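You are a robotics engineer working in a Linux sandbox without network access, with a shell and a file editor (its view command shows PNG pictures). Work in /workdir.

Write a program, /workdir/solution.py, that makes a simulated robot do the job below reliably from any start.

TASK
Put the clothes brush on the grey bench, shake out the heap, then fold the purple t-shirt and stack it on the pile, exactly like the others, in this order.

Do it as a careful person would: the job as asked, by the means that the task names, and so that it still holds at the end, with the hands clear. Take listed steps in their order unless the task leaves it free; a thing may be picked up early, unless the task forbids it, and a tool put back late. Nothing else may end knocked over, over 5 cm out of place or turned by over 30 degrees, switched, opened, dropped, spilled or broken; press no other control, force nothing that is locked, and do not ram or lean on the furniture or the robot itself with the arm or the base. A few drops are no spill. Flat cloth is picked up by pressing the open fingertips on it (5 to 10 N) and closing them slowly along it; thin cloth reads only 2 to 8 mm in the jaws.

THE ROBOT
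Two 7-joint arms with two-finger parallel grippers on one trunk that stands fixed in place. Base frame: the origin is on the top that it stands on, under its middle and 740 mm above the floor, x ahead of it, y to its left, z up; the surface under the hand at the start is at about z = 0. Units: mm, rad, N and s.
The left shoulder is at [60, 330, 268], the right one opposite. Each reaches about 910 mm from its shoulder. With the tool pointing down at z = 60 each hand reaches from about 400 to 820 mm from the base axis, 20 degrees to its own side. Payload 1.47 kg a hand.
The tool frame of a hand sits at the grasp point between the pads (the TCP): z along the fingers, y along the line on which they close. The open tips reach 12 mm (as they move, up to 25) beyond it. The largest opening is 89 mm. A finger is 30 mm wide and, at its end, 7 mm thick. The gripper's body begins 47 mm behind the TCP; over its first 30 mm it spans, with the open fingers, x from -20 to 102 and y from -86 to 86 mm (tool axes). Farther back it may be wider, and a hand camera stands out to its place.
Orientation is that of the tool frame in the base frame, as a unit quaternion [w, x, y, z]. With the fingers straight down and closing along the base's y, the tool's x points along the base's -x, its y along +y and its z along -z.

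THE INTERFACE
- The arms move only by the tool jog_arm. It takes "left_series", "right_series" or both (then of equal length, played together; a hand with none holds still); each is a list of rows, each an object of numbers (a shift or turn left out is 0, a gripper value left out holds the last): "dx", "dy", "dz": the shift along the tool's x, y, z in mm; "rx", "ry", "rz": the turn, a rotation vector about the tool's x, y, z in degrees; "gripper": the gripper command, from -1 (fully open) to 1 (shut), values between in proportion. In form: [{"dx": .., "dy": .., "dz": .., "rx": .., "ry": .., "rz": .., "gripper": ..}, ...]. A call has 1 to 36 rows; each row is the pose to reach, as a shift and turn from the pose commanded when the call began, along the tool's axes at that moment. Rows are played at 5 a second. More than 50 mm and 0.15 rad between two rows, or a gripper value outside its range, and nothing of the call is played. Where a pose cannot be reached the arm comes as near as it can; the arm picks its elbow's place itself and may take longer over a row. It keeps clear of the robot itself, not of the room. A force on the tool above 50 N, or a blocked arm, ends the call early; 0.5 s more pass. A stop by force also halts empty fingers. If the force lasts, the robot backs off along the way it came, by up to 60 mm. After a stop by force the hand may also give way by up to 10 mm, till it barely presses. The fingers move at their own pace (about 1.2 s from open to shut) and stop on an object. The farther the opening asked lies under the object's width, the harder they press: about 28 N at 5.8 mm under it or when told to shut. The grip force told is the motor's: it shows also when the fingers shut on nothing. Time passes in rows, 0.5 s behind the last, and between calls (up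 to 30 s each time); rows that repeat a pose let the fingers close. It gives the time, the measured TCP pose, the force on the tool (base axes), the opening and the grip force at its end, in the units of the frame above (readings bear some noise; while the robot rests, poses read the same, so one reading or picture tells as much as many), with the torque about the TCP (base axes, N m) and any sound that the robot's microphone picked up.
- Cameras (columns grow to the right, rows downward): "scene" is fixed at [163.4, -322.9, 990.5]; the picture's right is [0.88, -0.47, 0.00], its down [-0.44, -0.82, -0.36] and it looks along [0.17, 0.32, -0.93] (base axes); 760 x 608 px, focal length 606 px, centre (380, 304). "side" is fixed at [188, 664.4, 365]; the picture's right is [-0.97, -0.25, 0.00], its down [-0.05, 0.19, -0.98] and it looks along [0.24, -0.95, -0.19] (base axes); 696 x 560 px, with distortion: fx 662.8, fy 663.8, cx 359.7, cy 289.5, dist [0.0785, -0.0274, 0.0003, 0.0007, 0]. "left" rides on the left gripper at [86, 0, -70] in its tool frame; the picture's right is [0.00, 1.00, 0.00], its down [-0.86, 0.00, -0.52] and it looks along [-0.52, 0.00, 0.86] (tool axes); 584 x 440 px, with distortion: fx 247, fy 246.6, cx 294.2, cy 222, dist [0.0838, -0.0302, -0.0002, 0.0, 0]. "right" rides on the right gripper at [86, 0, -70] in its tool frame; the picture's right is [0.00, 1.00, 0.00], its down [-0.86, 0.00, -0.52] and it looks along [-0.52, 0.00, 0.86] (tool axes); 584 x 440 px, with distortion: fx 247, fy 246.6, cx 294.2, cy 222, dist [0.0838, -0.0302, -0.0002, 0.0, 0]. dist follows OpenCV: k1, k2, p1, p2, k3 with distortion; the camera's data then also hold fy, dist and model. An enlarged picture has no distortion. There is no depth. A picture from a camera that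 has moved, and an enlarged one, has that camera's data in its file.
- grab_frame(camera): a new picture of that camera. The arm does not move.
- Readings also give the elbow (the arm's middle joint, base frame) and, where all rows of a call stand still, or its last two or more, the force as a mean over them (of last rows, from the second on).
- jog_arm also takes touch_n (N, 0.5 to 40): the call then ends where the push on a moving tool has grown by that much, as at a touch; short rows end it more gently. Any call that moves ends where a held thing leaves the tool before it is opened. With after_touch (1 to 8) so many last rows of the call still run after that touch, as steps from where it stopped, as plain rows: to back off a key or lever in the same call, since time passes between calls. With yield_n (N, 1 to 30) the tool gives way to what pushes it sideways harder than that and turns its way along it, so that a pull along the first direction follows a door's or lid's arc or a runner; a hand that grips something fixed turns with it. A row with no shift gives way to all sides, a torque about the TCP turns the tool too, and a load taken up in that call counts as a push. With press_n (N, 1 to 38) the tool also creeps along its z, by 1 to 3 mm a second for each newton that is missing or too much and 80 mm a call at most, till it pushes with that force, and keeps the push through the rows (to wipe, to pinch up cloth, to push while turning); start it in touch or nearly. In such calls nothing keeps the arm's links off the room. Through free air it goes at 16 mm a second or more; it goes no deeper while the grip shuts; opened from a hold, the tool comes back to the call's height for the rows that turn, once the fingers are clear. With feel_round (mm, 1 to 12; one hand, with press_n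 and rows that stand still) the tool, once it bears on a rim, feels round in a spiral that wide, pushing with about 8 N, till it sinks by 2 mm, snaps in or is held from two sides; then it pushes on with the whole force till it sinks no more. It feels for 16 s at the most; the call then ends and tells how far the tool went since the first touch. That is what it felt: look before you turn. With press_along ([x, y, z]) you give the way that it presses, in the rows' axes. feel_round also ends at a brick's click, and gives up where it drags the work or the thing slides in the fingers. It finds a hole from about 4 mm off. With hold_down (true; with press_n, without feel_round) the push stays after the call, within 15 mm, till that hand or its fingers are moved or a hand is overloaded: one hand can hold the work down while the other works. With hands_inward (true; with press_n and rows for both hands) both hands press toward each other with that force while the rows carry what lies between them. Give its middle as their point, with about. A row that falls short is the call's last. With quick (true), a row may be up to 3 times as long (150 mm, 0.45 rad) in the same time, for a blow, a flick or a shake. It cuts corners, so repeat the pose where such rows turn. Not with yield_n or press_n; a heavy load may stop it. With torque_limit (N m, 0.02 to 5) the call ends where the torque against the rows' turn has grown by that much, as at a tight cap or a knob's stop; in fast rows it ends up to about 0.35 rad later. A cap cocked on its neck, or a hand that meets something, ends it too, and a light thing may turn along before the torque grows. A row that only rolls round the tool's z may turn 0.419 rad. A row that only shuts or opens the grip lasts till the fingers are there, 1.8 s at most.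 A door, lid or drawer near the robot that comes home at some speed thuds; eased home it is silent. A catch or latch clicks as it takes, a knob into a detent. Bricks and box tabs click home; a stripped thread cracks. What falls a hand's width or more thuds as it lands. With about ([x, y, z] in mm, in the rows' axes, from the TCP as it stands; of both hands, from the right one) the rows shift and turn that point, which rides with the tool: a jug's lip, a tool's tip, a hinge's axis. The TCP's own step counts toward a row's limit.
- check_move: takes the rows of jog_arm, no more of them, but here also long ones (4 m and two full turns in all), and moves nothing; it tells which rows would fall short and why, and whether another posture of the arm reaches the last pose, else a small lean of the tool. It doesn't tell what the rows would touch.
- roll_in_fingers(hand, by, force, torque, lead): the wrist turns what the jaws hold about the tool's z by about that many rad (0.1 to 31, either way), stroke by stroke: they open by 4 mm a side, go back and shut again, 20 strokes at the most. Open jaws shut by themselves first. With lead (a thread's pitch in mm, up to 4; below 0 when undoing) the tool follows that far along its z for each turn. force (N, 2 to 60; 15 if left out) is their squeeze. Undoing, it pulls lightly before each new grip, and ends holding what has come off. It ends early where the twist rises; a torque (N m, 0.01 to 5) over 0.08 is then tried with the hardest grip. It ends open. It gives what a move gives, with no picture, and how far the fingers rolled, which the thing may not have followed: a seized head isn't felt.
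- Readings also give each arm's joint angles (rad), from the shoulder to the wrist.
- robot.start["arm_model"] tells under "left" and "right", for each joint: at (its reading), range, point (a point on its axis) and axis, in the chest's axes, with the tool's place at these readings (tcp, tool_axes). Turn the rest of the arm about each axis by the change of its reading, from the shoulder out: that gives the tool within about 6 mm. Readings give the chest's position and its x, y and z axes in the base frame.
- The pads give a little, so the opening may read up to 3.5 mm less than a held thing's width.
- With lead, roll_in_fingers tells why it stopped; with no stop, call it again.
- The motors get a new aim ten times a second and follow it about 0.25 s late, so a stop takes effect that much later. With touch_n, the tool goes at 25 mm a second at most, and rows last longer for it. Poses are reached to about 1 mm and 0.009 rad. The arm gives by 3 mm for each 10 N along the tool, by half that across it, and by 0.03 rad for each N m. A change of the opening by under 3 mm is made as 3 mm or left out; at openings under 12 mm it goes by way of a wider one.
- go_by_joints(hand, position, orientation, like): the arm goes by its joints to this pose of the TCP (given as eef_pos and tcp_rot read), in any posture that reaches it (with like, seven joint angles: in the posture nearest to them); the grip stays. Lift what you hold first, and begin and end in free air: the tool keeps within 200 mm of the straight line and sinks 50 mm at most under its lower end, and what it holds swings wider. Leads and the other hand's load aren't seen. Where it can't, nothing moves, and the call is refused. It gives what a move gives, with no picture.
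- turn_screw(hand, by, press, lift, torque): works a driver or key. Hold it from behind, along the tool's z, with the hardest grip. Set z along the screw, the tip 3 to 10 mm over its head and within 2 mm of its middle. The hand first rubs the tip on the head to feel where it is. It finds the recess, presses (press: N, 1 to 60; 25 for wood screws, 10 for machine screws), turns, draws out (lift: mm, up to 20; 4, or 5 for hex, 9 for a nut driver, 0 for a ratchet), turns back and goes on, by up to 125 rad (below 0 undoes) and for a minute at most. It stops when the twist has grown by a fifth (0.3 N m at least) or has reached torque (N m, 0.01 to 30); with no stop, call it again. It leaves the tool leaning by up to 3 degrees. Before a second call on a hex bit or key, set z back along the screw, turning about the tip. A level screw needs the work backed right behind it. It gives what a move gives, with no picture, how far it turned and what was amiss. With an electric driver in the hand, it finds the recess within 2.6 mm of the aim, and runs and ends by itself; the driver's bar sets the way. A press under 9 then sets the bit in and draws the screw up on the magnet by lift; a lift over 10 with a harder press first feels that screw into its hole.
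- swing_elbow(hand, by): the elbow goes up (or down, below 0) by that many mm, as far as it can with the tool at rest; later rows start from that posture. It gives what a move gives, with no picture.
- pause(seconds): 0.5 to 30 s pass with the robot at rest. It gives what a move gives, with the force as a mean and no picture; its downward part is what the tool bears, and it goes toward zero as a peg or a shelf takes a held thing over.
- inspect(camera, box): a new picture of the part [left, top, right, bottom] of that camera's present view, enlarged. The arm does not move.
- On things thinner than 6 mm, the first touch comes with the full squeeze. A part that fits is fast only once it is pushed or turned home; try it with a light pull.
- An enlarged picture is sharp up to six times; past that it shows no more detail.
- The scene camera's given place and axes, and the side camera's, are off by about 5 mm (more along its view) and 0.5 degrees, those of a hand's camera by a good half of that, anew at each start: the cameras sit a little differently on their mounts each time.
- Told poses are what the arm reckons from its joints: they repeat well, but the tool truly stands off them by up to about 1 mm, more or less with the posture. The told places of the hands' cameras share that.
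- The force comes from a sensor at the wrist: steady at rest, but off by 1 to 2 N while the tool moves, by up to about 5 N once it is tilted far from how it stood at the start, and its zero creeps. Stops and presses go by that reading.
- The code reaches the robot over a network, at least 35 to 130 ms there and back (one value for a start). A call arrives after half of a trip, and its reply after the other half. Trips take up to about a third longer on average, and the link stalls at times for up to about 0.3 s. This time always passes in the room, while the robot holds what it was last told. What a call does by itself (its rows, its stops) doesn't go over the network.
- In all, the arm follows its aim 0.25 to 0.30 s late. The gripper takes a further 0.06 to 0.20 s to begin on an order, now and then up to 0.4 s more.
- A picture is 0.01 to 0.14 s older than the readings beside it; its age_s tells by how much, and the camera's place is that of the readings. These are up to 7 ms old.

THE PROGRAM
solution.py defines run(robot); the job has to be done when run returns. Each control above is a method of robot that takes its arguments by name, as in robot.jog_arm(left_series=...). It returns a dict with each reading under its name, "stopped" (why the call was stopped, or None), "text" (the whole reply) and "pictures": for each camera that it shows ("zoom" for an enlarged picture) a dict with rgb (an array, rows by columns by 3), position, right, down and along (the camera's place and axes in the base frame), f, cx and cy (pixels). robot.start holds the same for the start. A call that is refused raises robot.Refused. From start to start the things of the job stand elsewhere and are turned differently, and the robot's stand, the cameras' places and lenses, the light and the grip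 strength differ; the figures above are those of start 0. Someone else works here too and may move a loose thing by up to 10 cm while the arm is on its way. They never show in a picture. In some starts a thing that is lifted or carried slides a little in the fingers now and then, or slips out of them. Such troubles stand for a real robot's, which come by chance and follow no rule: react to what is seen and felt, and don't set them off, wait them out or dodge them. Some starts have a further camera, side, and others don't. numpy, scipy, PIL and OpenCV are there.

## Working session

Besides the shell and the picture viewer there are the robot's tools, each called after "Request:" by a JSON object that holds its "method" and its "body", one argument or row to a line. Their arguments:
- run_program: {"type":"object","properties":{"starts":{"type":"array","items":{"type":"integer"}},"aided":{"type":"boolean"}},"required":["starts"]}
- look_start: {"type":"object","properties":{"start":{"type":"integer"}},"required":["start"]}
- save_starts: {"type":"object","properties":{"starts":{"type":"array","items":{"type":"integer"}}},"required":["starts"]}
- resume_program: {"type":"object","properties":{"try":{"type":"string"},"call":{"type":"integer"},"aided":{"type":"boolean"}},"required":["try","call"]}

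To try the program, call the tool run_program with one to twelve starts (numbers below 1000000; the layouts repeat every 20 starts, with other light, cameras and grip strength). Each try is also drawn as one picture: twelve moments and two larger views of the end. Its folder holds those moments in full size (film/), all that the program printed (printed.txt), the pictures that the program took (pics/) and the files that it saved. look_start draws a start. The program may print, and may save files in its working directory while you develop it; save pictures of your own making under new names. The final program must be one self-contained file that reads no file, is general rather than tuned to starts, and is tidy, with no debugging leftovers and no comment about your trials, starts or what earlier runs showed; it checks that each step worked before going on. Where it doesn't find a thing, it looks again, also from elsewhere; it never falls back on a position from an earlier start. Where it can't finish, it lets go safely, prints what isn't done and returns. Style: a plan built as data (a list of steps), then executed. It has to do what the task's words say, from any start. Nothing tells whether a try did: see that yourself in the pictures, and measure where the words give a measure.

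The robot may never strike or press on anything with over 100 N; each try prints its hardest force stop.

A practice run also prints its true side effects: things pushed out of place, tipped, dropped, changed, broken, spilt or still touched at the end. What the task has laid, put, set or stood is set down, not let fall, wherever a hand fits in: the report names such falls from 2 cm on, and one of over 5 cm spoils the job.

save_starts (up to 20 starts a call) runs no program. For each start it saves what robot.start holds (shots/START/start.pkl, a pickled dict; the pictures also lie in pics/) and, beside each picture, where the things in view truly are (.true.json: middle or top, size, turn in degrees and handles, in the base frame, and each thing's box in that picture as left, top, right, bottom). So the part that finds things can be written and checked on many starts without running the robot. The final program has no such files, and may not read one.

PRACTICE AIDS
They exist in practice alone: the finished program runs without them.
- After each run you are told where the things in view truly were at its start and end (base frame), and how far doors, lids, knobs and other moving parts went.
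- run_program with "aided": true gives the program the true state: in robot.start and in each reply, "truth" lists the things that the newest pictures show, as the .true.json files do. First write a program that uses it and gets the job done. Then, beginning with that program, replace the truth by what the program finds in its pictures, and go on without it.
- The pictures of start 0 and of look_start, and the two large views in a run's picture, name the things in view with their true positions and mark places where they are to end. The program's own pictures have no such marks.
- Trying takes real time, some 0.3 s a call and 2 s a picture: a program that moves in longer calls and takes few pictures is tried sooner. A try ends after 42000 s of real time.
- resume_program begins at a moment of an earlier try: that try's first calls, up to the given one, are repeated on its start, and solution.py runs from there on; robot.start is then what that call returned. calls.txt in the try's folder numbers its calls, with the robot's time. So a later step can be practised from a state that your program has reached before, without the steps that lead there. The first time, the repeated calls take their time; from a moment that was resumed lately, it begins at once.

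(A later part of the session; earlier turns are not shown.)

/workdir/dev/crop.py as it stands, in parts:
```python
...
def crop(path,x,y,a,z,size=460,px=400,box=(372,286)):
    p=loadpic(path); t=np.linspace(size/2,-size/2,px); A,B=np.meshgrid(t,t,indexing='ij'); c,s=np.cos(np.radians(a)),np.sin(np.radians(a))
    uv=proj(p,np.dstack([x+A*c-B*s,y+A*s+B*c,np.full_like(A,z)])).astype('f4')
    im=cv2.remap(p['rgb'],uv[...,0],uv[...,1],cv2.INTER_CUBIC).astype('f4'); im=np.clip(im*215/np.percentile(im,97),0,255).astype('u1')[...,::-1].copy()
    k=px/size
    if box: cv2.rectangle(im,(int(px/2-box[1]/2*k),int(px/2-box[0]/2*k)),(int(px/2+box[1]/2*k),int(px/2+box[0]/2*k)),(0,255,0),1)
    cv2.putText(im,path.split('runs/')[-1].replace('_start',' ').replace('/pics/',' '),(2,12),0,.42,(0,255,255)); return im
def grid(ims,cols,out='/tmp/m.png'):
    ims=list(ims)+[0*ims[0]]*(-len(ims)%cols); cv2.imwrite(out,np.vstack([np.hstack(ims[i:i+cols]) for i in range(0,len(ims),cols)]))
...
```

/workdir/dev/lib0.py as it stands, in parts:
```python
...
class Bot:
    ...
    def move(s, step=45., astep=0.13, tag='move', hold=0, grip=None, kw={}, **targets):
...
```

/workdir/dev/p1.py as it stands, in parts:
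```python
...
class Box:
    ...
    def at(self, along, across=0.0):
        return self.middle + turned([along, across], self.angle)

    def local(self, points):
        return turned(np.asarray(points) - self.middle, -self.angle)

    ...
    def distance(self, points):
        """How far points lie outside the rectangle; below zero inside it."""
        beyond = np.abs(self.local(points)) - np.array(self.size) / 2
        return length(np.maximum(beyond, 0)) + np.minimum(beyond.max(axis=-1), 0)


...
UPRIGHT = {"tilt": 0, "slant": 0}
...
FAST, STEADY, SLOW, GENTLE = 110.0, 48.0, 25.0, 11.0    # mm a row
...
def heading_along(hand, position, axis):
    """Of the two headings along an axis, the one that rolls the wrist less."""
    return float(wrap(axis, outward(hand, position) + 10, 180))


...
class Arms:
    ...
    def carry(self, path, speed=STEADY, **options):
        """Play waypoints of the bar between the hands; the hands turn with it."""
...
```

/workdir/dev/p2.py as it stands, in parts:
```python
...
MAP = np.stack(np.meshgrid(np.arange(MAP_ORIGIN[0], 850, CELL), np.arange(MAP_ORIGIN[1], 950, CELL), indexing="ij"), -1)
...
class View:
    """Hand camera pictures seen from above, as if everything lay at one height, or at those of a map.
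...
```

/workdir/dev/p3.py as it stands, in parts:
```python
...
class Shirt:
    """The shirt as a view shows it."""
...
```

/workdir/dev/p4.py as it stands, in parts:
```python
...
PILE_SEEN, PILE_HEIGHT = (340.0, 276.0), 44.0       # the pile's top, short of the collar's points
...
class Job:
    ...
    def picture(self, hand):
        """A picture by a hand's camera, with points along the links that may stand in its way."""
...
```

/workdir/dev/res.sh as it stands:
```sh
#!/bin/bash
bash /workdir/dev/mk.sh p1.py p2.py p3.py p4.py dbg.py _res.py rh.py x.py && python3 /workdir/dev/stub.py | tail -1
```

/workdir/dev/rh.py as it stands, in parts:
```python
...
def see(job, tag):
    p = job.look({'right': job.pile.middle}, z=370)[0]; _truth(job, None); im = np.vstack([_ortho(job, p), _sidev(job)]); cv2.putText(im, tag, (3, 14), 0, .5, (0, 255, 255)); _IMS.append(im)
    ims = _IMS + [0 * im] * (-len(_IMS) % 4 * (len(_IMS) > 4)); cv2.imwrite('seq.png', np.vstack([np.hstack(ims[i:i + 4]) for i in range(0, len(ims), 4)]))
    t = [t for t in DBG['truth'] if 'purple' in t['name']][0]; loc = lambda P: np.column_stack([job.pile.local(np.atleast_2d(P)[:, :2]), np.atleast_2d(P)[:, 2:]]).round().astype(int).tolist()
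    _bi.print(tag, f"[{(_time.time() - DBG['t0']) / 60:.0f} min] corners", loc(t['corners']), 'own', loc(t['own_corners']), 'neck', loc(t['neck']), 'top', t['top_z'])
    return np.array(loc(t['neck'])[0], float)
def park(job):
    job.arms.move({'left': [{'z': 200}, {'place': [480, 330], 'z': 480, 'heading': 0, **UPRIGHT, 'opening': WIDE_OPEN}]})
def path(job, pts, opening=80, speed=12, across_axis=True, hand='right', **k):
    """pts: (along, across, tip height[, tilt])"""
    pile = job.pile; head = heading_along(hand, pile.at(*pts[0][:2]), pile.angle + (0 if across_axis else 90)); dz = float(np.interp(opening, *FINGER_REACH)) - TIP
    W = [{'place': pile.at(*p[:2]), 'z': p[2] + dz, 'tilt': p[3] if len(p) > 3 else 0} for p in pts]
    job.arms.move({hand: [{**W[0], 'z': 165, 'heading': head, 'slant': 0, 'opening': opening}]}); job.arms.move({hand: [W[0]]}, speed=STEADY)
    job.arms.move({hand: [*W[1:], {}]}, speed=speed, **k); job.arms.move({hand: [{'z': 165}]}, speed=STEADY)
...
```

View /workdir/runs/019_start68/seq.png

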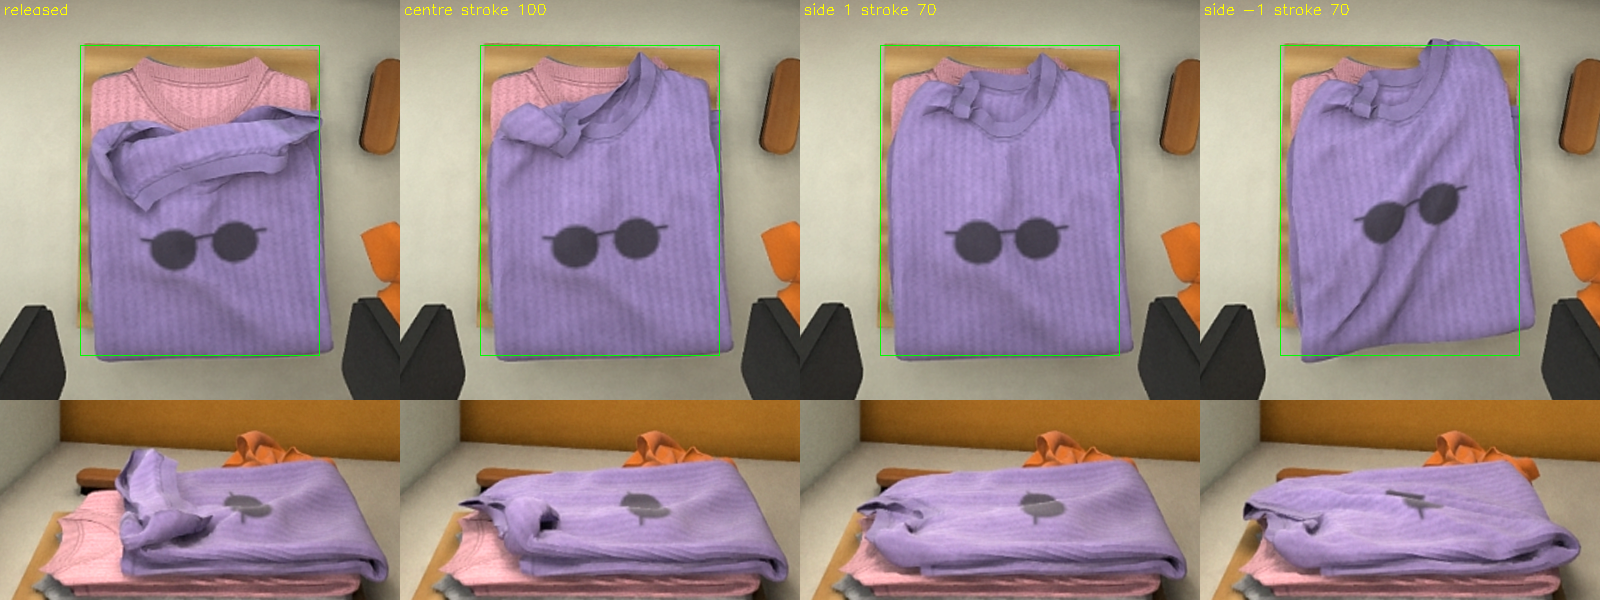

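```bash
cd /workdir; grep jog runs/019_start68/log.txt | cut -c1-150
```

```text
 443.3   jog 11 {}  | l [514, -125, 171, 93, 0] gap 55.7 g0.1 F[-0.1, 0.0, 0.0] e[230, 195, 471] q[0.6, 0.6, 0.3, -0.2, 2.5] | r [559, -347, 173, 100,
 445.5   jog 8 {quick: True}  | l [482, 330, 483, 0, 26] gap 88.8 g0.1 F[0.3, -0.1, 0.1] e[-25, 354, 552] q[0.2, -0.5, -0.1, -0.1, 0.1]
 447.7   jog 7 {quick: True}  | r [393, -264, 370, 12, 22] gap 88.8 g0.1 F[-0.5, 0.1, 0.0] e[-118, -306, 506] q[-0.1, -0.8, 0.2, 0.2, -0.2]
 449.1   jog 3 {quick: True}  | r [455, -255, 154, 10, 0] gap 80.0 g0.1 F[0.4, 0.8, -0.6] e[63, -314, 565] q[-0.1, -0.2, 0.3, 0.1, -0.0]
 450.0   jog 2 {}  | r [455, -256, 62, 10, 0] gap 80.0 g0.0 F[0.0, 0.6, 0.0] e[120, -322, 560] q[-0.1, 0.0, 0.3, -0.0, 0.0]
 455.5   jog 24 {press_n: 3}  | r [554, -237, 42, 10, 0] gap 80.0 g0.0 F[-0.3, 0.6, 0.1] e[210, -329, 525] q[-0.1, 0.4, 0.3, -0.2, 0.1]
 456.8   jog 3 {}  | r [553, -237, 154, 10, 0] gap 80.0 g0.1 F[0.1, 0.7, -0.7] e[159, -325, 549] q[-0.1, 0.2, 0.3, -0.1, 0.1]
 458.2   jog 4 {quick: True}  | r [393, -263, 370, 12, 22] gap 88.8 g0.0 F[-0.8, 0.0, -0.1] e[-117, -307, 506] q[-0.1, -0.8, 0.2, 0.2, -0.2]
 460.5   jog 3 {quick: True}  | r [468, -172, 154, 10, 0] gap 80.0 g0.2 F[0.3, 0.8, -0.9] e[95, -310, 563] q[-0.1, -0.0, 0.5, 0.0, 0.2]
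 462.2   jog 2 {}  | r [469, -172, 61, 10, 0] gap 80.0 g0.4 F[-0.1, 0.5, -0.7] e[151, -315, 551] q[-0.1, 0.1, 0.5, -0.1, 0.3]
 466.7   jog 19 {press_n: 3}  | r [537, -159, 41, 10, 0] gap 80.3 g1.2 F[-2.3, 0.0, 2.5] e[217, -315, 521] q[-0.0, 0.4, 0.4, -0.2, 0.3]
 467.9   jog 3 {}  | r [537, -160, 152, 11, 0] gap 80.0 g0.1 F[0.0, 0.4, -0.9] e[164, -315, 547] q[-0.1, 0.2, 0.4, -0.1, 0.2]
 469.4   jog 4 {quick: True}  | r [393, -263, 370, 11, 23] gap 88.8 g0.0 F[-0.6, -0.1, -0.3] e[-118, -304, 505] q[-0.1, -0.8, 0.2, 0.2, -0.2]
 470.8   jog 3 {quick: True}  | r [494, -320, 154, 11, -1] gap 80.0 g0.2 F[0.0, 0.5, -0.4] e[99, -326, 563] q[-0.2, -0.0, 0.2, 0.0, -0.2]
 471.8   jog 2 {}  | r [495, -319, 61, 11, 0] gap 80.0 g0.0 F[-0.3, 0.8, -0.9] e[147, -335, 553] q[-0.2, 0.1, 0.2, -0.1, -0.1]
 476.3   jog 19 {press_n: 3}  | r [564, -307, 44, 11, 0] gap 80.0 g0.7 F[-1.4, 0.6, 0.2] e[210, -342, 525] q[-0.1, 0.4, 0.2, -0.1, -0.1]
 477.4   jog 3 {}  | r [563, -306, 154, 11, 0] gap 79.5 g0.0 F[-0.1, 0.4, -1.1] e[159, -335, 549] q[-0.2, 0.2, 0.2, -0.0, -0.1]
 479.0   jog 4 {quick: True}  | r [393, -263, 370, 12, 22] gap 88.8 g0.0 F[-0.8, -0.3, -0.4] e[-116, -308, 507] q[-0.1, -0.8, 0.2, 0.2, -0.2]
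```

```bash
cd /workdir; cat dev/p3.py
```

```text
# ---------------------------------------------------------------- the shirt
# Places on the shirt are (down from the back of the neck, out from its middle line).

HALF_PATTERN = np.array([(-5, 0), (-17, 72), (2, 90), (44, 203), (154, 367), (276, 285), (255, 243), (664, 240)], float)
PATTERN = np.vstack([HALF_PATTERN, HALF_PATTERN[:0:-1] * [1, -1]])
LANDMARKS = {                   # where to pinch, the way into the cloth there, and how far off a hold may be
    "hem": ((635, 211), -135, 85), "shoulder": ((66, 190), -22, 85), "sleeve": ((170, 332), -78, 110)}
FOLD_ENDS = np.array([(49.0, 148.0), (638.0, 150.0)])       # where to pinch for a side fold: shoulder and hem
SLEEVE_GRIPS = np.array([(146, 310), (138, 295), (128, 280), (120, 266), (130, 252), (150, 248)], float)
HEM_GRIPS = np.array([(637, 212), (630, 204), (617, 200), (607, 190)], float)
PRINT = Box(np.array([208.0, 0.0]), (120.0, 220.0), 0.0)
STEP = 8.0                      # between the points of an outline


def along_outline(line, smooth=0.0):
    """Even points along a closed line, and their outward normals."""
    ring = np.vstack([line, line[:1]])
    run = np.concatenate([[0], np.cumsum(length(np.diff(ring, axis=0)))])
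    marks = np.arange(0, run[-1], STEP)

    def at(shift):
        return np.column_stack([np.interp(marks + shift, run, axis, period=run[-1]) for axis in ring.T])
    tangent = at(5 + smooth) - at(-5 - smooth)
    winding = np.sign(cv2.contourArea(line.astype(np.float32), True))
    return at(0), turned(tangent / np.maximum(length(tangent), 1e-6)[:, None], -90 * winding)


def depth_map(mask):
    """The distance from a mask's edge: above zero inside it, below zero outside."""
    inside, outside = (cv2.distanceTransform(part.astype(np.uint8), cv2.DIST_L2, 5) for part in (mask, ~mask))
    return CELL * (inside - outside)


SEAM, SEAM_NORMALS = along_outline(PATTERN)
PATTERN_DEPTH = depth_map(filled(PATTERN))
FABRIC = MAP[::8, ::8][PATTERN_DEPTH[::8, ::8] > 0]
FABRIC_CELL = (8 * CELL) ** 2


@dataclass
class Placement:
    """Where the flat pattern lies; sign is -1 for a part that lies turned over."""
    origin: np.ndarray
    angle: float
    sign: int = 1

    def turn(self, vectors):
        return turned(np.asarray(vectors) * [1, self.sign], self.angle)

    def place(self, points):
        return self.origin + self.turn(points)

    def on_shirt(self, places):
        return turned(np.asarray(places) - self.origin, -self.angle) * [1, self.sign]


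@dataclass
class Hold:
    """How the shirt was last laid: the ends of the held line, as it would lie with no slack."""
    ends: np.ndarray
    trail: np.ndarray           # from that line toward the rest of the shirt
    slack: float                # how far short of that line the hands let go

    def depth(self, places):
        return (np.asarray(places) - self.ends[0]) @ self.trail

    def mirrored(self, places):
        return places - 2 * self.depth(places)[..., None] * self.trail

    def flap(self, main):
        """The placement of what hung on the other side of the line."""
        return Placement(self.mirrored(main.origin), 2 * bearing(self.trail) + 180 - main.angle, -main.sign)


class Shirt:
    """The shirt as a view shows it."""

    def __init__(self, view):
        lines = outlines(closed(opened(view.mask("shirt"), 6), 12))
        if not lines or area(filled(lines[0])) < 6000:
            raise Trouble("the purple t-shirt is not in sight")
        self.view = view
        self.mask = filled(lines[0])
        self.depth = depth_map(self.mask)
        self.points = MAP[::2, ::2][self.mask[::2, ::2]]
        edge, normals = along_outline(lines[0], smooth=4)
        true_edge = ~value_at(grown(~view.seen, 10), edge)
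        self.hidden = STEP * np.count_nonzero(~true_edge)
        self.edge, self.normals = edge[true_edge], normals[true_edge]
        self.tree = cKDTree(np.hstack([self.edge, 25 * self.normals]))
        self.print = self.printed()

    def tip(self, toward):
        """The farthest point in a direction, the way into the cloth from there, and the area around it."""
        reach = self.points @ toward
        tip = self.points[reach > reach.max() - 4].mean(axis=0)
        near = self.points[length(self.points - tip) < 60]
        return tip, bearing(near.mean(axis=0) - tip), len(near) * (2 * CELL) ** 2

    def inside(self, place, depth):
        """The point nearest to a place that lies so deep within the outline."""
        deep = self.points[value_at(self.depth, self.points) >= min(depth, self.depth.max() - 5)]
        return deep[np.argmin(length(deep - place))]

    def folded(self, near_angle):
        """The rectangle round the folded shirt, along the line midway between its sides."""
        box = box_round(self.edge, near_angle)
        local, outward_across = box.local(self.edge), self.normals @ direction(box.angle + 90)
        sides = [local[(side * outward_across > 0.85) & (side * local[:, 1] > box.size[1] / 4)] for side in (1, -1)]
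        if min(map(len, sides)) < 12:
            raise Trouble("the folded shirt has no straight sides")
        angle = box.angle + math.degrees(np.mean([np.polyfit(*side.T, 1)[0] for side in sides]))
        low, high = np.percentile(turned(self.edge, -angle), [1, 99], axis=0)
        return Box(turned((low + high) / 2, angle), tuple(high - low), angle)

    def printed(self):
        """The places of the dark print, which is on the front."""
        light = cv2.GaussianBlur(self.view.light, (0, 0), 1.0)
        around = cv2.morphologyEx(np.where(self.mask, light, -9).astype(np.float32), cv2.MORPH_CLOSE, disc(70))
        blue = cv2.GaussianBlur(self.view.tint[..., 1], (0, 0), 1.5)
        dark = (around - light > 0.27) & (blue < 0.85 * np.median(blue[self.mask]))
        return MAP[opened(dark & (self.depth > 5) & self.view.seen, 18)]

    def gaps(self, placement):
        """How far each point of the pattern's edge is from a like piece of outline, and from which."""
        return self.tree.query(np.hstack([placement.place(SEAM), 25 * placement.turn(SEAM_NORMALS)]))

    def settle(self, placement, weights, scales=(30, 22, 16, 12, 10, 10)):
        """Draw the weighted part of the pattern's edge onto the outline."""
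        for scale in scales:
            gap, index = self.gaps(placement)
            weight = weights * np.exp(-(gap / scale) ** 2 / 2)
            points, normals = placement.place(SEAM), self.normals[index]
            centre = np.average(points, axis=0, weights=weights + 1e-9)
            slopes = np.column_stack([normals, (turned(points - centre, 90) * normals).sum(axis=1) / 200])
            errors = ((self.edge[index] - points) * normals).sum(axis=1)
            shift = np.linalg.solve((slopes.T * weight) @ slopes + np.eye(3), (slopes.T * weight) @ errors)
            angle = math.degrees(shift[2] / 200)
            placement = Placement(centre + shift[:2] + turned(placement.origin - centre, angle),
                                  placement.angle + angle, placement.sign)
        return placement

    def guesses(self, count=48):
        """Placements for which many pieces of the outline vote."""
        found = []
        for angle in range(0, 360, 4):
            outer, inner = np.nonzero(self.normals @ turned(SEAM_NORMALS, angle).T > 0.96)
            origins = self.edge[outer] - turned(SEAM, angle)[inner]
            votes, xs, ys = np.histogram2d(*origins.T, bins=[np.arange(-400, 1200, 12), np.arange(-1200, 1400, 12)])
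            votes = cv2.GaussianBlur(votes, (0, 0), 1.0)
            rows, columns = np.nonzero(votes == cv2.dilate(votes, np.ones((7, 7))))
            for peak in np.argsort(-votes[rows, columns])[:4]:
                found.append((votes[rows[peak], columns[peak]], Placement(np.array([xs[rows[peak]], ys[columns[peak]]]) + 6.0, angle)))
        chosen = []
        for _, guess in sorted(found, key=lambda item: -item[0]):
            if len(chosen) < count and all(length(guess.place(FOLD_ENDS) - other.place(FOLD_ENDS)).max() > 60 for other in chosen):
                chosen.append(guess)
        return chosen


class Fit:
    """The pattern, folded along the line by which it was held, laid over the shirt's outline."""

    def __init__(self, shirt, hold, guess):
        self.shirt, self.hold = shirt, hold
        self.main = shirt.settle(guess, self.flat(guess))
        self.flap = shirt.settle(hold.flap(self.main), self.flat(hold.flap(self.main)), scales=(25, 18, 12, 10))
        self.main, self.flap = sorted((self.main, self.flap), key=lambda part: -np.sum(hold.depth(part.place(FABRIC)) > 0))
        self.held = self.main.on_shirt(hold.ends)
        matched = np.zeros(len(shirt.edge))
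        missing, covered = 0.0, np.zeros(len(shirt.points[::16]), bool)
        for part in (self.main, self.flap):
            gap, index = shirt.gaps(part)
            np.maximum.at(matched, index, self.flat(part) * np.exp(-(gap / 9) ** 2 / 2))
            fabric = part.place(FABRIC)
            fabric = fabric[(hold.depth(fabric) > hold.slack + 30) & value_at(shirt.view.seen, fabric)]
            missing += np.clip(-value_at(shirt.depth, fabric) / 25, 0, 1).sum() * FABRIC_CELL
            covered |= value_at(PATTERN_DEPTH, part.on_shirt(shirt.points[::16])) > -12
        extra = np.count_nonzero(~covered & (hold.depth(shirt.points[::16]) > 2 * hold.slack + 30)) * FABRIC_CELL
        inset = value_at(PATTERN_DEPTH, self.held)
        astray = np.maximum(np.abs(inset - 20) - 35, 0).sum()
        misprinted = np.all([PRINT.distance(part.on_shirt(shirt.print)) > 25 for part in (self.main, self.flap)], axis=0)
        misprinted &= hold.depth(shirt.print) > 2 * hold.slack + 30
        self.score = STEP * matched.sum() - (missing / 2 + extra) / 80 - 3 * astray - area(misprinted) / 10

    @classmethod
    def best(cls, shirt, hold):
        return max((cls(shirt, hold, guess) for guess in shirt.guesses()), key=lambda fit: fit.score)

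    def flat(self, part):
        """Which points of the pattern's edge lie clear of the held line in this part."""
        return (self.hold.depth(part.place(SEAM)) > self.hold.slack + 15).astype(float)

    def locate(self, point, spread=130, share=0.55):
        """The placement around a point of the shirt, if the outline bears it out there."""
        part = self.main if self.hold.depth(self.main.place(point)) > 0 else self.flap
        away = length(SEAM - point)
        local = self.shirt.settle(part, self.flat(part) * np.exp(-(away / spread) ** 2 / 2))
        borne_out = np.mean(self.shirt.gaps(local)[0][away < 80] < 15) > share
        return local if borne_out and value_at(self.shirt.depth, local.place(point)) > 10 else None

    def spots(self):
        """The landmarks that can be pinched: (name, side) -> place, way into the cloth, and doubt."""
        spots = {}
        for (name, (point, inward, tolerance)), side in itertools.product(LANDMARKS.items(), (1, -1)):
            point = np.multiply(point, [1, side])
            off = length(self.held - point)
            if off.min() < tolerance:
                end = self.hold.ends[np.argmin(off)] + self.hold.slack * self.hold.trail
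                place = self.shirt.inside(end, 16)
                near = self.shirt.points[length(self.shirt.points - place) < 70]
                spots[name, side] = place, bearing(near.mean(axis=0) - place), off.min() / 100
            elif local := self.locate(point):
                other = self.flap if local.sign == self.main.sign else self.main
                overlap = value_at(PATTERN_DEPTH, other.on_shirt(local.place(point))) > -10
                around = self.flat(local) * (length(SEAM - point) < 160)
                astray = np.average(self.shirt.gaps(local)[0] > 15, weights=around + 1e-9)
                spots[name, side] = local.place(point), bearing(local.turn(direction(inward * side))), overlap + 3 * astray
        return spots

    def free_side(self):
        """The side of the shirt away from the held line, if that line runs down the other side."""
        side = -np.sign(self.held[:, 1].mean())
        lengthwise = abs(self.hold.trail @ direction(self.main.angle)) < 0.4
        return side if lengthwise and -side * self.held[:, 1].mean() > 90 else None

    def neck(self):
        return self.shirt.settle(self.main, self.flat(self.main) * np.exp(-(length(SEAM) / 60) ** 2 / 2)).origin

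    def fold_ends(self):
        """The shoulder and hem ends of the free side's fold line, if the shirt lies spread with its hem to the right."""
        side = self.free_side()
        if not side:
            return None
        points = FOLD_ENDS * [1, side]
        parts = [self.locate(point, spread=170, share=0.42) for point in points]
        if not all(parts):
            return None
        ends = np.array([part.place(point) for part, point in zip(parts, points)])
        from_neck = (ends[0] - self.neck()) @ self.main.turn([0, side])
        ends[0] += np.clip(FOLD_ENDS[0, 1] - from_neck, -25, 55) * parts[0].turn([0.37, side])
        return ends if -55 < ends[0, 1] - ends[1, 1] - length(points[1] - points[0]) < 40 else None

    def face_up(self):
        return area(PRINT.distance(self.main.on_shirt(self.shirt.print)) < 20) > 450
```

```bash
cd /workdir && cat >> dev/rh.py <<'E'
def profile(job):
    job.packet = job.pile; pics = [job.picture('right')]; heights = 12 + PILE_HEIGHT * np.clip(1.2 - job.pile.distance(MAP) / 80, 0, 1)
    job.seen = Shirt(View(pics, heights, job.room)); edge = job.pile.local(job.seen.edge); front = edge[edge[:, 0] > 0]
    mid = np.mean(np.percentile(edge[edge[:, 0] > -20, 1], [3, 97]))
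    _bi.print('   mid', round(mid), 'edges', np.percentile(edge, [1, 99], axis=0).T.round().tolist(), 'far', [round(front[np.abs(front[:, 1] - mid - y) < 10, 0].max(initial=0)) for y in range(120, -121, -20)])
    return mid, {side: np.mean([front[np.abs(front[:, 1] - mid - y * side) < 10, 0].max(initial=0) for y in (45, 65, 85, 105)]) for side in (1, -1)}
def release(job, pile, end, low, sweep=55):
    job.arms.carry([{"place": pile.at(end + 20), "z": low + 8, "slant": -10, "opening": 56}, {},
                    {"place": pile.at(end + 20 + sweep), "z": low + 6, "speed": SLOW}, {"z": low + 100, "slant": 0}])
def stroke(job, a, b, opening=60, force=3, speed=8):
    pile = job.pile; heading = heading_along('right', pile.at(*a), pile.angle)
    job.arms.move({"right": [{"place": pile.at(*a), "z": PILE_HEIGHT + 110, "heading": heading, **UPRIGHT, "opening": opening}, {"z": PILE_HEIGHT + 18, "speed": STEADY}]})
    job.arms.move({"right": [*[{}] * 4, {"place": pile.at(*b)}, {}]}, speed=speed, press_n=force)
    job.arms.move({"right": [{"z": PILE_HEIGHT + 110}]}, speed=STEADY)
def loop(job, n=5, target=156, opening=60, lat=72, out=0):
    for _ in range(n):
        mid, far = profile(job); side = min(far, key=far.get)
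        if target - far[side] < 11: break
        a = min(far[side] - 30, 2 * far[side] - target)
        stroke(job, (a, mid + lat * side), (target - 28, mid + (lat + out) * side), opening); see(job, f'side {side} from {a:.0f}')
E
cat > dev/x.py <<'E'

def experiment(job, pile, end, low):
    release(job, pile, end, low); park(job); see(job, 'released'); loop(job)
E
sed -i 's/return dict(s.d,pictures={camera:S\[.pictures.\]\[camera\]}/return dict(s.d,pictures={camera:S["pictures"]["left" if camera=="right" else camera]}/' dev/stub.py; bash dev/res.sh
```

```text
ok 64.2
```

Request:
{"method": "resume_program", "body": {
  "try": "017_start68",
  "call": 246,
  "aided": true
}}

```text
start 68: the program ran to its end; ended at 473 s after 28 calls; force stops 0; side effects: none; picture: runs/020_start68/film.png
truly, at the start (base frame, mm): clothes brush middle [381.0, -162.0, 59.0], turned 3.0 degrees; grey bench top [345.0, -3.0, 0.0], turned -90.0 degrees; purple t-shirt middle [336.0, 230.0, 44.0], its own corners (two of the hem, then the upper outer ends) [[243.0, 222.0, 3.0], [347.0, 248.0, 2.0], [256.0, 105.0, 12.0], [268.0, 289.0, 1.0]], the middle of its top edge [446.0, 198.0, 4.0], 12% lying open; laundry tray middle [259.0, 565.0, 25.0], turned 176.0 degrees; folded pink t-shirt middle [420.0, -256.0, 34.0], turned -80.0 degrees; folded grey t-shirt middle [433.0, -241.0, 14.0], turned -83.0 degrees; shirt board middle [426.0, -251.0, 3.0], turned -81.0 degrees
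truly, at the end (base frame, mm): clothes brush middle [577.0, -475.0, 15.0], turned 0.0 degrees; grey bench top [345.0, -3.0, 0.0], turned -90.0 degrees; purple t-shirt middle [396.0, -261.0, 58.0], its own corners (two of the hem, then the upper outer ends) [[490.0, -178.0, 51.0], [525.0, -296.0, 58.0], [442.0, -210.0, 70.0], [462.0, -248.0, 53.0]], the middle of its top edge [560.0, -203.0, 46.0], 28% lying open; folded pink t-shirt middle [420.0, -256.0, 34.0], turned -80.0 degrees; folded grey t-shirt middle [433.0, -241.0, 14.0], turned -83.0 degrees; shirt board middle [426.0, -251.0, 3.0], turned -81.0 degrees
released [2 min] corners [[-199, 128, 51], [-186, -159, 57], [106, -147, 58], [83, 126, 46]] own [[82, 64, 58], [95, -57, 62], [16, 44, 65], [22, -3, 49]] neck [[21, -4, 74]] top 109.0
   mid -7 edges [[-196.0, 113.0], [-153.0, 135.0]] far [89, 92, 94, 93, 88, 85, 89, 93, 105, 113, 114, 111, 109]
side 1 from 27 [4 min] corners [[-177, 125, 71], [-170, -155, 64], [139, -121, 45], [142, 116, 61]] own [[85, 65, 51], [98, -58, 59], [31, 42, 70], [45, 1, 54]] neck [[129, 19, 61]] top 106.0
   mid -1 edges [[-184.0, 167.0], [-152.0, 148.0]] far [149, 141, 135, 131, 133, 149, 155, 170, 165, 157, 152, 147, 144]
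side 1 from 105 [6 min] corners [[-177, 125, 71], [-170, -154, 65], [139, -121, 45], [146, 127, 62]] own [[85, 65, 51], [98, -58, 58], [31, 42, 70], [45, 1, 53]] neck [[150, 28, 46]] top 105.0
   mid -1 edges [[-184.0, 166.0], [-153.0, 147.0]] far [149, 138, 143, 143, 144, 149, 158, 170, 166, 157, 150, 149, 142]
side 1 from 113 [7 min] corners [[-177, 125, 71], [-170, -154, 66], [139, -121, 45], [149, 130, 60]] own [[85, 65, 51], [98, -58, 58], [32, 42, 70], [45, 1, 53]] neck [[150, 27, 46]] top 105.0
   mid -2 edges [[-184.0, 167.0], [-152.0, 146.0]] far [152, 145, 162, 162, 151, 149, 159, 172, 168, 157, 151, 149, 144]
```

View /workdir/runs/020_start68/seq.png

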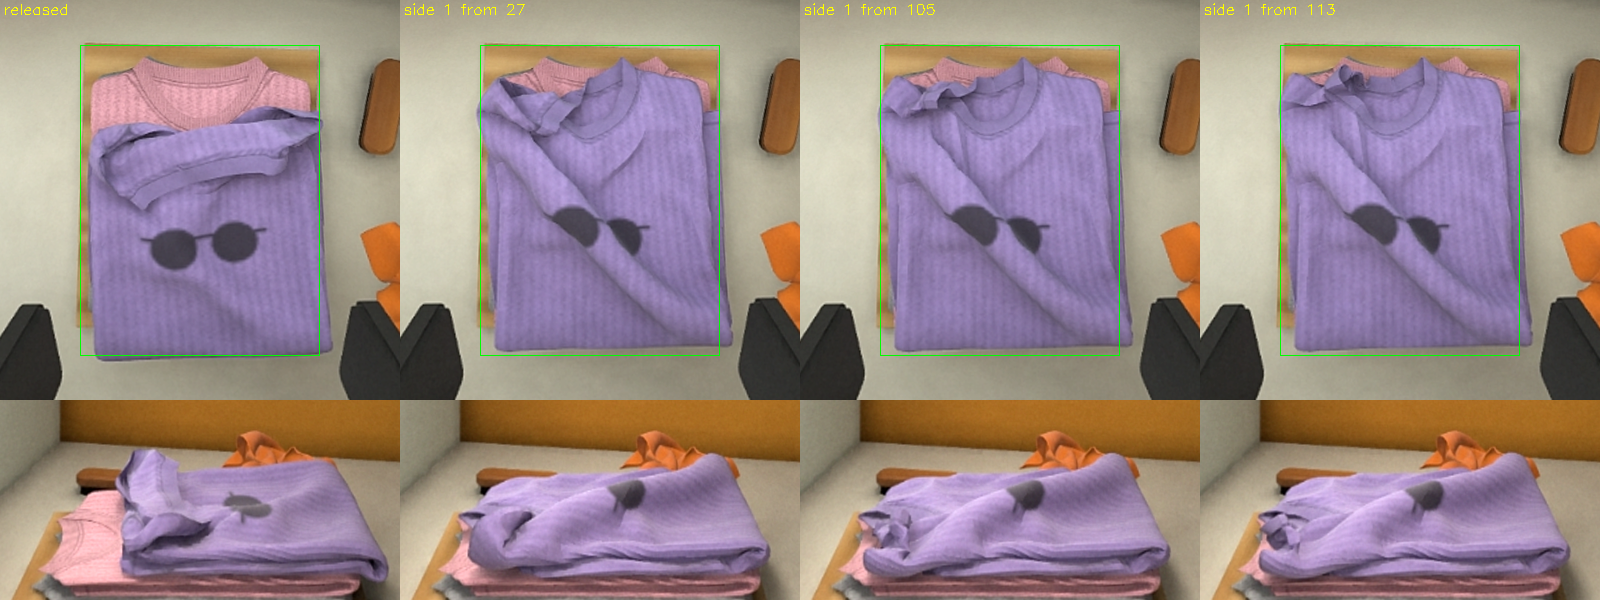

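```bash
cd /workdir && cat > dev/x.py <<'E'

def experiment(job, pile, end, low):
    release(job, pile, end, low); park(job); m = -7
    path(job, [(40, m, 78), (100, m, 72), (190, m, 64)], opening=89, speed=14); see(job, 'skim 78-64'); profile(job)
    for side in (1, -1):
        path(job, [(60, m + 75 * side, 76), (110, m + 75 * side, 70), (190, m + 75 * side, 62)], opening=60, speed=14); see(job, f'skim side {side}'); profile(job)
E
bash dev/res.sh
```

```text
ok 29.199999999999996
```

Request:
{"method": "resume_program", "body": {
  "try": "017_start68",
  "call": 246,
  "aided": true
}}

```text
start 68: the program ran to its end; ended at 476 s after 26 calls; force stops 0; side effects: none; picture: runs/021_start68/film.png
truly, at the start (base frame, mm): clothes brush middle [381.0, -162.0, 59.0], turned 3.0 degrees; grey bench top [345.0, -3.0, 0.0], turned -90.0 degrees; purple t-shirt middle [336.0, 230.0, 44.0], its own corners (two of the hem, then the upper outer ends) [[243.0, 222.0, 3.0], [347.0, 248.0, 2.0], [256.0, 105.0, 12.0], [268.0, 289.0, 1.0]], the middle of its top edge [446.0, 198.0, 4.0], 12% lying open; laundry tray middle [259.0, 565.0, 25.0], turned 176.0 degrees; folded pink t-shirt middle [420.0, -256.0, 34.0], turned -80.0 degrees; folded grey t-shirt middle [433.0, -241.0, 14.0], turned -83.0 degrees; shirt board middle [426.0, -251.0, 3.0], turned -81.0 degrees
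truly, at the end (base frame, mm): clothes brush middle [577.0, -475.0, 15.0], turned 0.0 degrees; grey bench top [345.0, -3.0, 0.0], turned -90.0 degrees; purple t-shirt middle [382.0, -268.0, 56.0], its own corners (two of the hem, then the upper outer ends) [[487.0, -181.0, 52.0], [524.0, -295.0, 58.0], [428.0, -210.0, 67.0], [440.0, -256.0, 49.0]], the middle of its top edge [559.0, -218.0, 50.0], 28% lying open; folded pink t-shirt middle [420.0, -256.0, 34.0], turned -80.0 degrees; folded grey t-shirt middle [433.0, -241.0, 14.0], turned -83.0 degrees; shirt board middle [426.0, -251.0, 3.0], turned -81.0 degrees
skim 78-64 [2 min] corners [[-199, 128, 51], [-186, -159, 57], [142, -128, 54], [84, 128, 47]] own [[81, 63, 52], [98, -56, 58], [18, 45, 66], [22, -3, 49]] neck [[97, -12, 65]] top 113.0
   mid -6 edges [[-195.0, 163.0], [-154.0, 136.0]] far [96, 102, 104, 104, 110, 118, 126, 136, 167, 162, 149, 147, 145]
skim side 1 [3 min] corners [[-199, 128, 51], [-186, -159, 57], [142, -129, 54], [120, 111, 59]] own [[82, 62, 52], [98, -57, 58], [19, 45, 67], [22, -3, 49]] neck [[146, 13, 50]] top 86.0
   mid -7 edges [[-196.0, 164.0], [-153.0, 136.0]] far [131, 137, 134, 133, 132, 146, 148, 151, 167, 162, 148, 146, 144]
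skim side -1 [4 min] corners [[-199, 128, 51], [-186, -159, 57], [143, -129, 54], [120, 111, 59]] own [[82, 62, 52], [98, -57, 58], [19, 45, 67], [22, -3, 49]] neck [[146, 13, 50]] top 86.0
   mid -7 edges [[-195.0, 164.0], [-153.0, 136.0]] far [134, 136, 134, 133, 131, 146, 147, 149, 168, 164, 150, 147, 146]
```

View /workdir/runs/021_start68/seq.png

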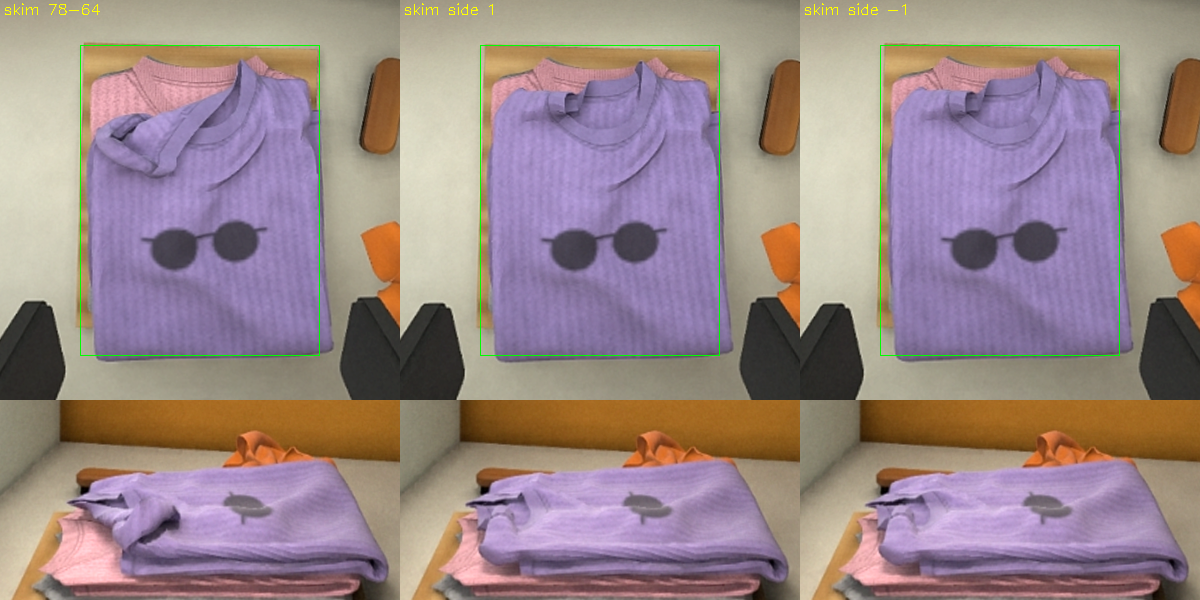

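```bash
cd /workdir; ls runs/021_start68/pics; python3 - <<'E'
import sys; sys.path.insert(0,'/workdir/dev')
from crop import *
fs=sorted(glob.glob('/workdir/runs/021_start68/pics/*_right.png'))
ims=[crop(f,417.8+110*.983,-257.2+110*.182,10.5,62,320,760,None) for f in (fs[0],fs[-1])]
grid(ims,2)
E
```

```text
294_right.json
294_right.png
295_side.json
295_side.png
296_right.json
296_right.png
303_right.json
303_right.png
304_side.json
304_side.png
305_right.json
305_right.png
311_right.json
311_right.png
312_side.json
312_side.png
313_right.json
313_right.png
```

View /tmp/m.png

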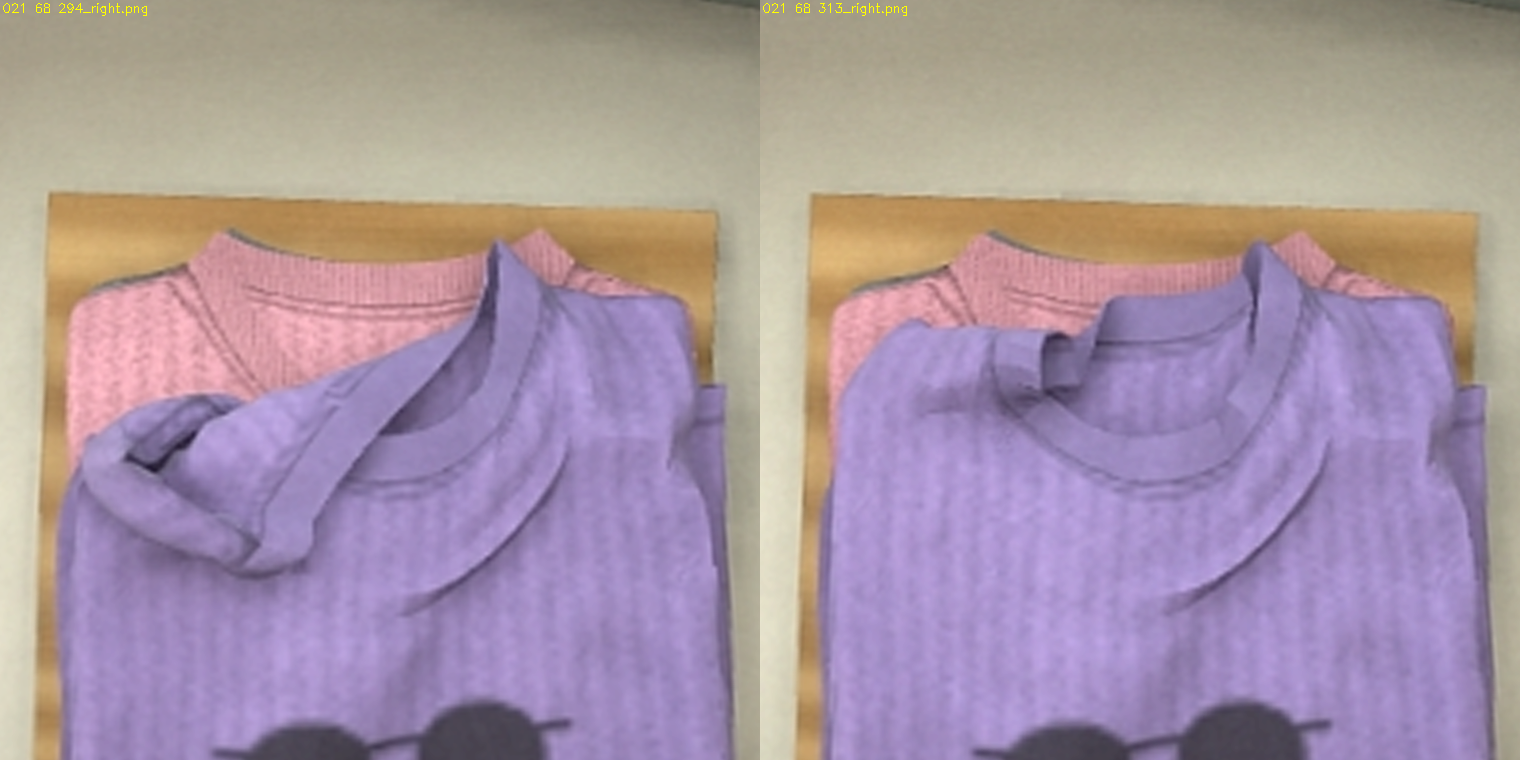

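View /workdir/runs/021_start68/film.png

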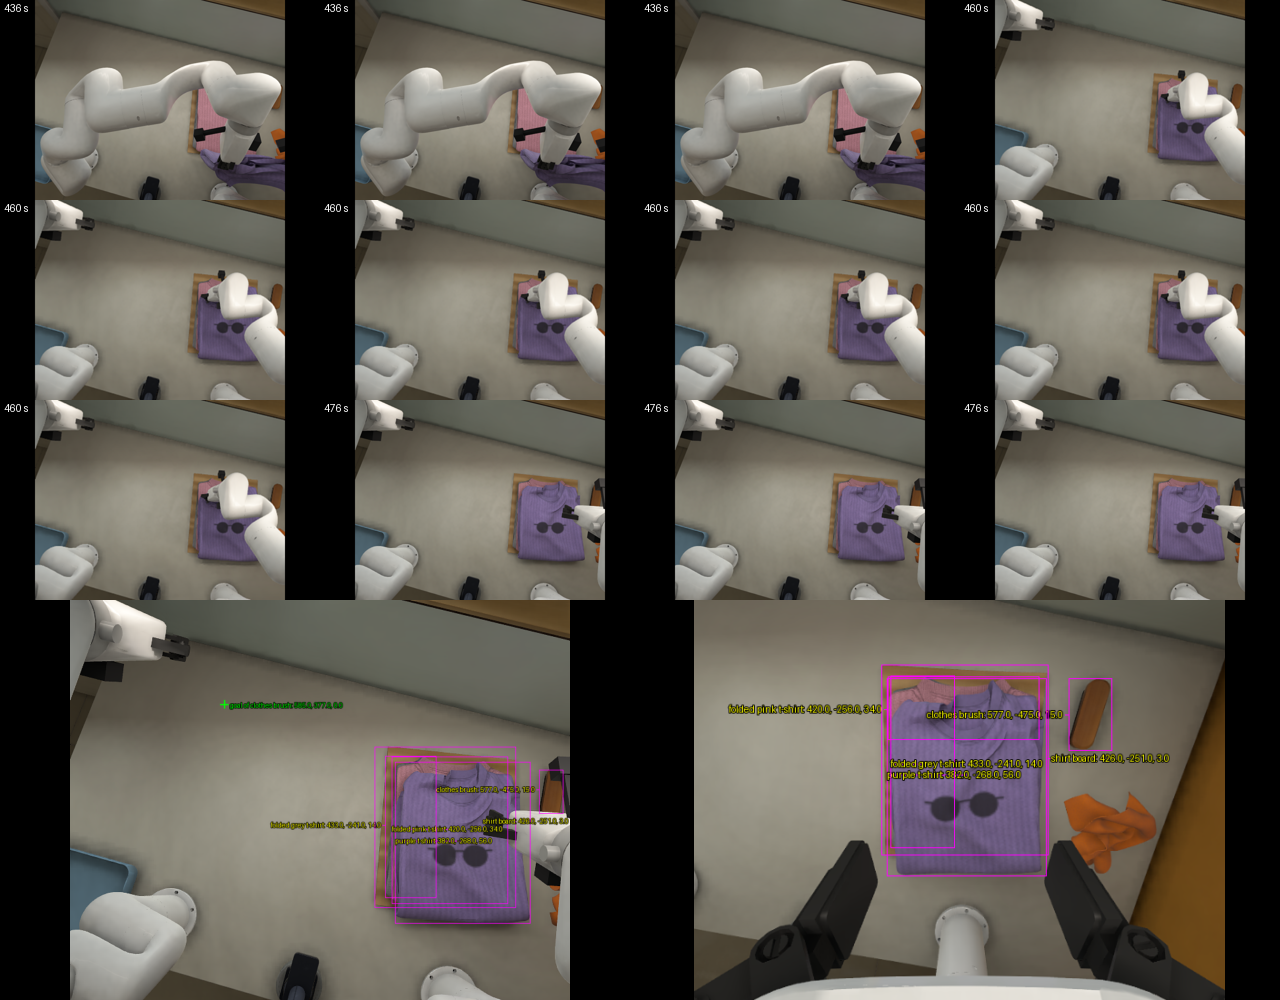

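```bash
cd /workdir && cat > dev/x.py <<'E'

def experiment(job, pile, end, low):
    release(job, pile, end, low); park(job); m = -7
    for side in (1, -1):
        path(job, [(35, m + 62 * side, 78), (100, m + 72 * side, 70), (190, m + 100 * side, 58)], opening=56, speed=14); see(job, f'fan {side}'); profile(job)
    for side in (1, -1):
        path(job, [(112, m + 55 * side, 60), (185, m + 95 * side, 51)], opening=40, speed=14); see(job, f'low fan {side}'); profile(job)
E
bash dev/res.sh
```

```text
ok 37.0
```

Request:
{"method": "resume_program", "body": {
  "try": "017_start68",
  "call": 246,
  "aided": true
}}

```text
start 68: the program ran to its end; ended at 480 s after 34 calls; force stops 0; side effects: none; picture: runs/022_start68/film.png
truly, at the start (base frame, mm): clothes brush middle [381.0, -162.0, 59.0], turned 3.0 degrees; grey bench top [345.0, -3.0, 0.0], turned -90.0 degrees; purple t-shirt middle [336.0, 230.0, 44.0], its own corners (two of the hem, then the upper outer ends) [[243.0, 222.0, 3.0], [347.0, 248.0, 2.0], [256.0, 105.0, 12.0], [268.0, 289.0, 1.0]], the middle of its top edge [446.0, 198.0, 4.0], 12% lying open; laundry tray middle [259.0, 565.0, 25.0], turned 176.0 degrees; folded pink t-shirt middle [420.0, -256.0, 34.0], turned -80.0 degrees; folded grey t-shirt middle [433.0, -241.0, 14.0], turned -83.0 degrees; shirt board middle [426.0, -251.0, 3.0], turned -81.0 degrees
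truly, at the end (base frame, mm): clothes brush middle [577.0, -475.0, 15.0], turned 0.0 degrees; grey bench top [345.0, -3.0, 0.0], turned -90.0 degrees; purple t-shirt middle [383.0, -268.0, 56.0], its own corners (two of the hem, then the upper outer ends) [[486.0, -181.0, 52.0], [524.0, -297.0, 59.0], [428.0, -210.0, 67.0], [440.0, -256.0, 49.0]], the middle of its top edge [558.0, -210.0, 46.0], 30% lying open; folded pink t-shirt middle [420.0, -256.0, 34.0], turned -80.0 degrees; folded grey t-shirt middle [433.0, -241.0, 14.0], turned -83.0 degrees; shirt board middle [426.0, -251.0, 3.0], turned -81.0 degrees
fan 1 [2 min] corners [[-199, 128, 51], [-186, -159, 58], [142, -130, 54], [132, 128, 59]] own [[82, 63, 53], [97, -58, 59], [19, 45, 67], [22, -2, 49]] neck [[145, 22, 46]] top 83.0
   mid -6 edges [[-195.0, 161.0], [-153.0, 137.0]] far [138, 146, 149, 144, 145, 145, 148, 156, 163, 158, 147, 144, 145]
fan -1 [3 min] corners [[-199, 128, 51], [-186, -159, 58], [142, -130, 54], [132, 128, 59]] own [[82, 63, 53], [97, -58, 59], [19, 45, 67], [22, -2, 49]] neck [[145, 22, 46]] top 83.0
   mid -6 edges [[-196.0, 161.0], [-154.0, 136.0]] far [139, 148, 149, 144, 145, 146, 150, 158, 166, 155, 146, 145, 144]
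low fan 1 [4 min] corners [[-199, 128, 51], [-186, -159, 58], [142, -131, 54], [142, 127, 61]] own [[81, 62, 52], [97, -58, 59], [19, 45, 67], [22, -2, 49]] neck [[145, 22, 46]] top 82.0
   mid -6 edges [[-196.0, 161.0], [-153.0, 137.0]] far [149, 160, 157, 145, 145, 146, 150, 155, 165, 154, 147, 144, 144]
low fan -1 [5 min] corners [[-199, 128, 51], [-186, -159, 58], [141, -135, 45], [142, 127, 61]] own [[81, 62, 52], [97, -58, 59], [19, 45, 67], [22, -3, 49]] neck [[146, 21, 46]] top 81.0
   mid -6 edges [[-196.0, 166.0], [-153.0, 137.0]] far [151, 158, 160, 146, 146, 148, 149, 155, 167, 169, 152, 148, 144]
```

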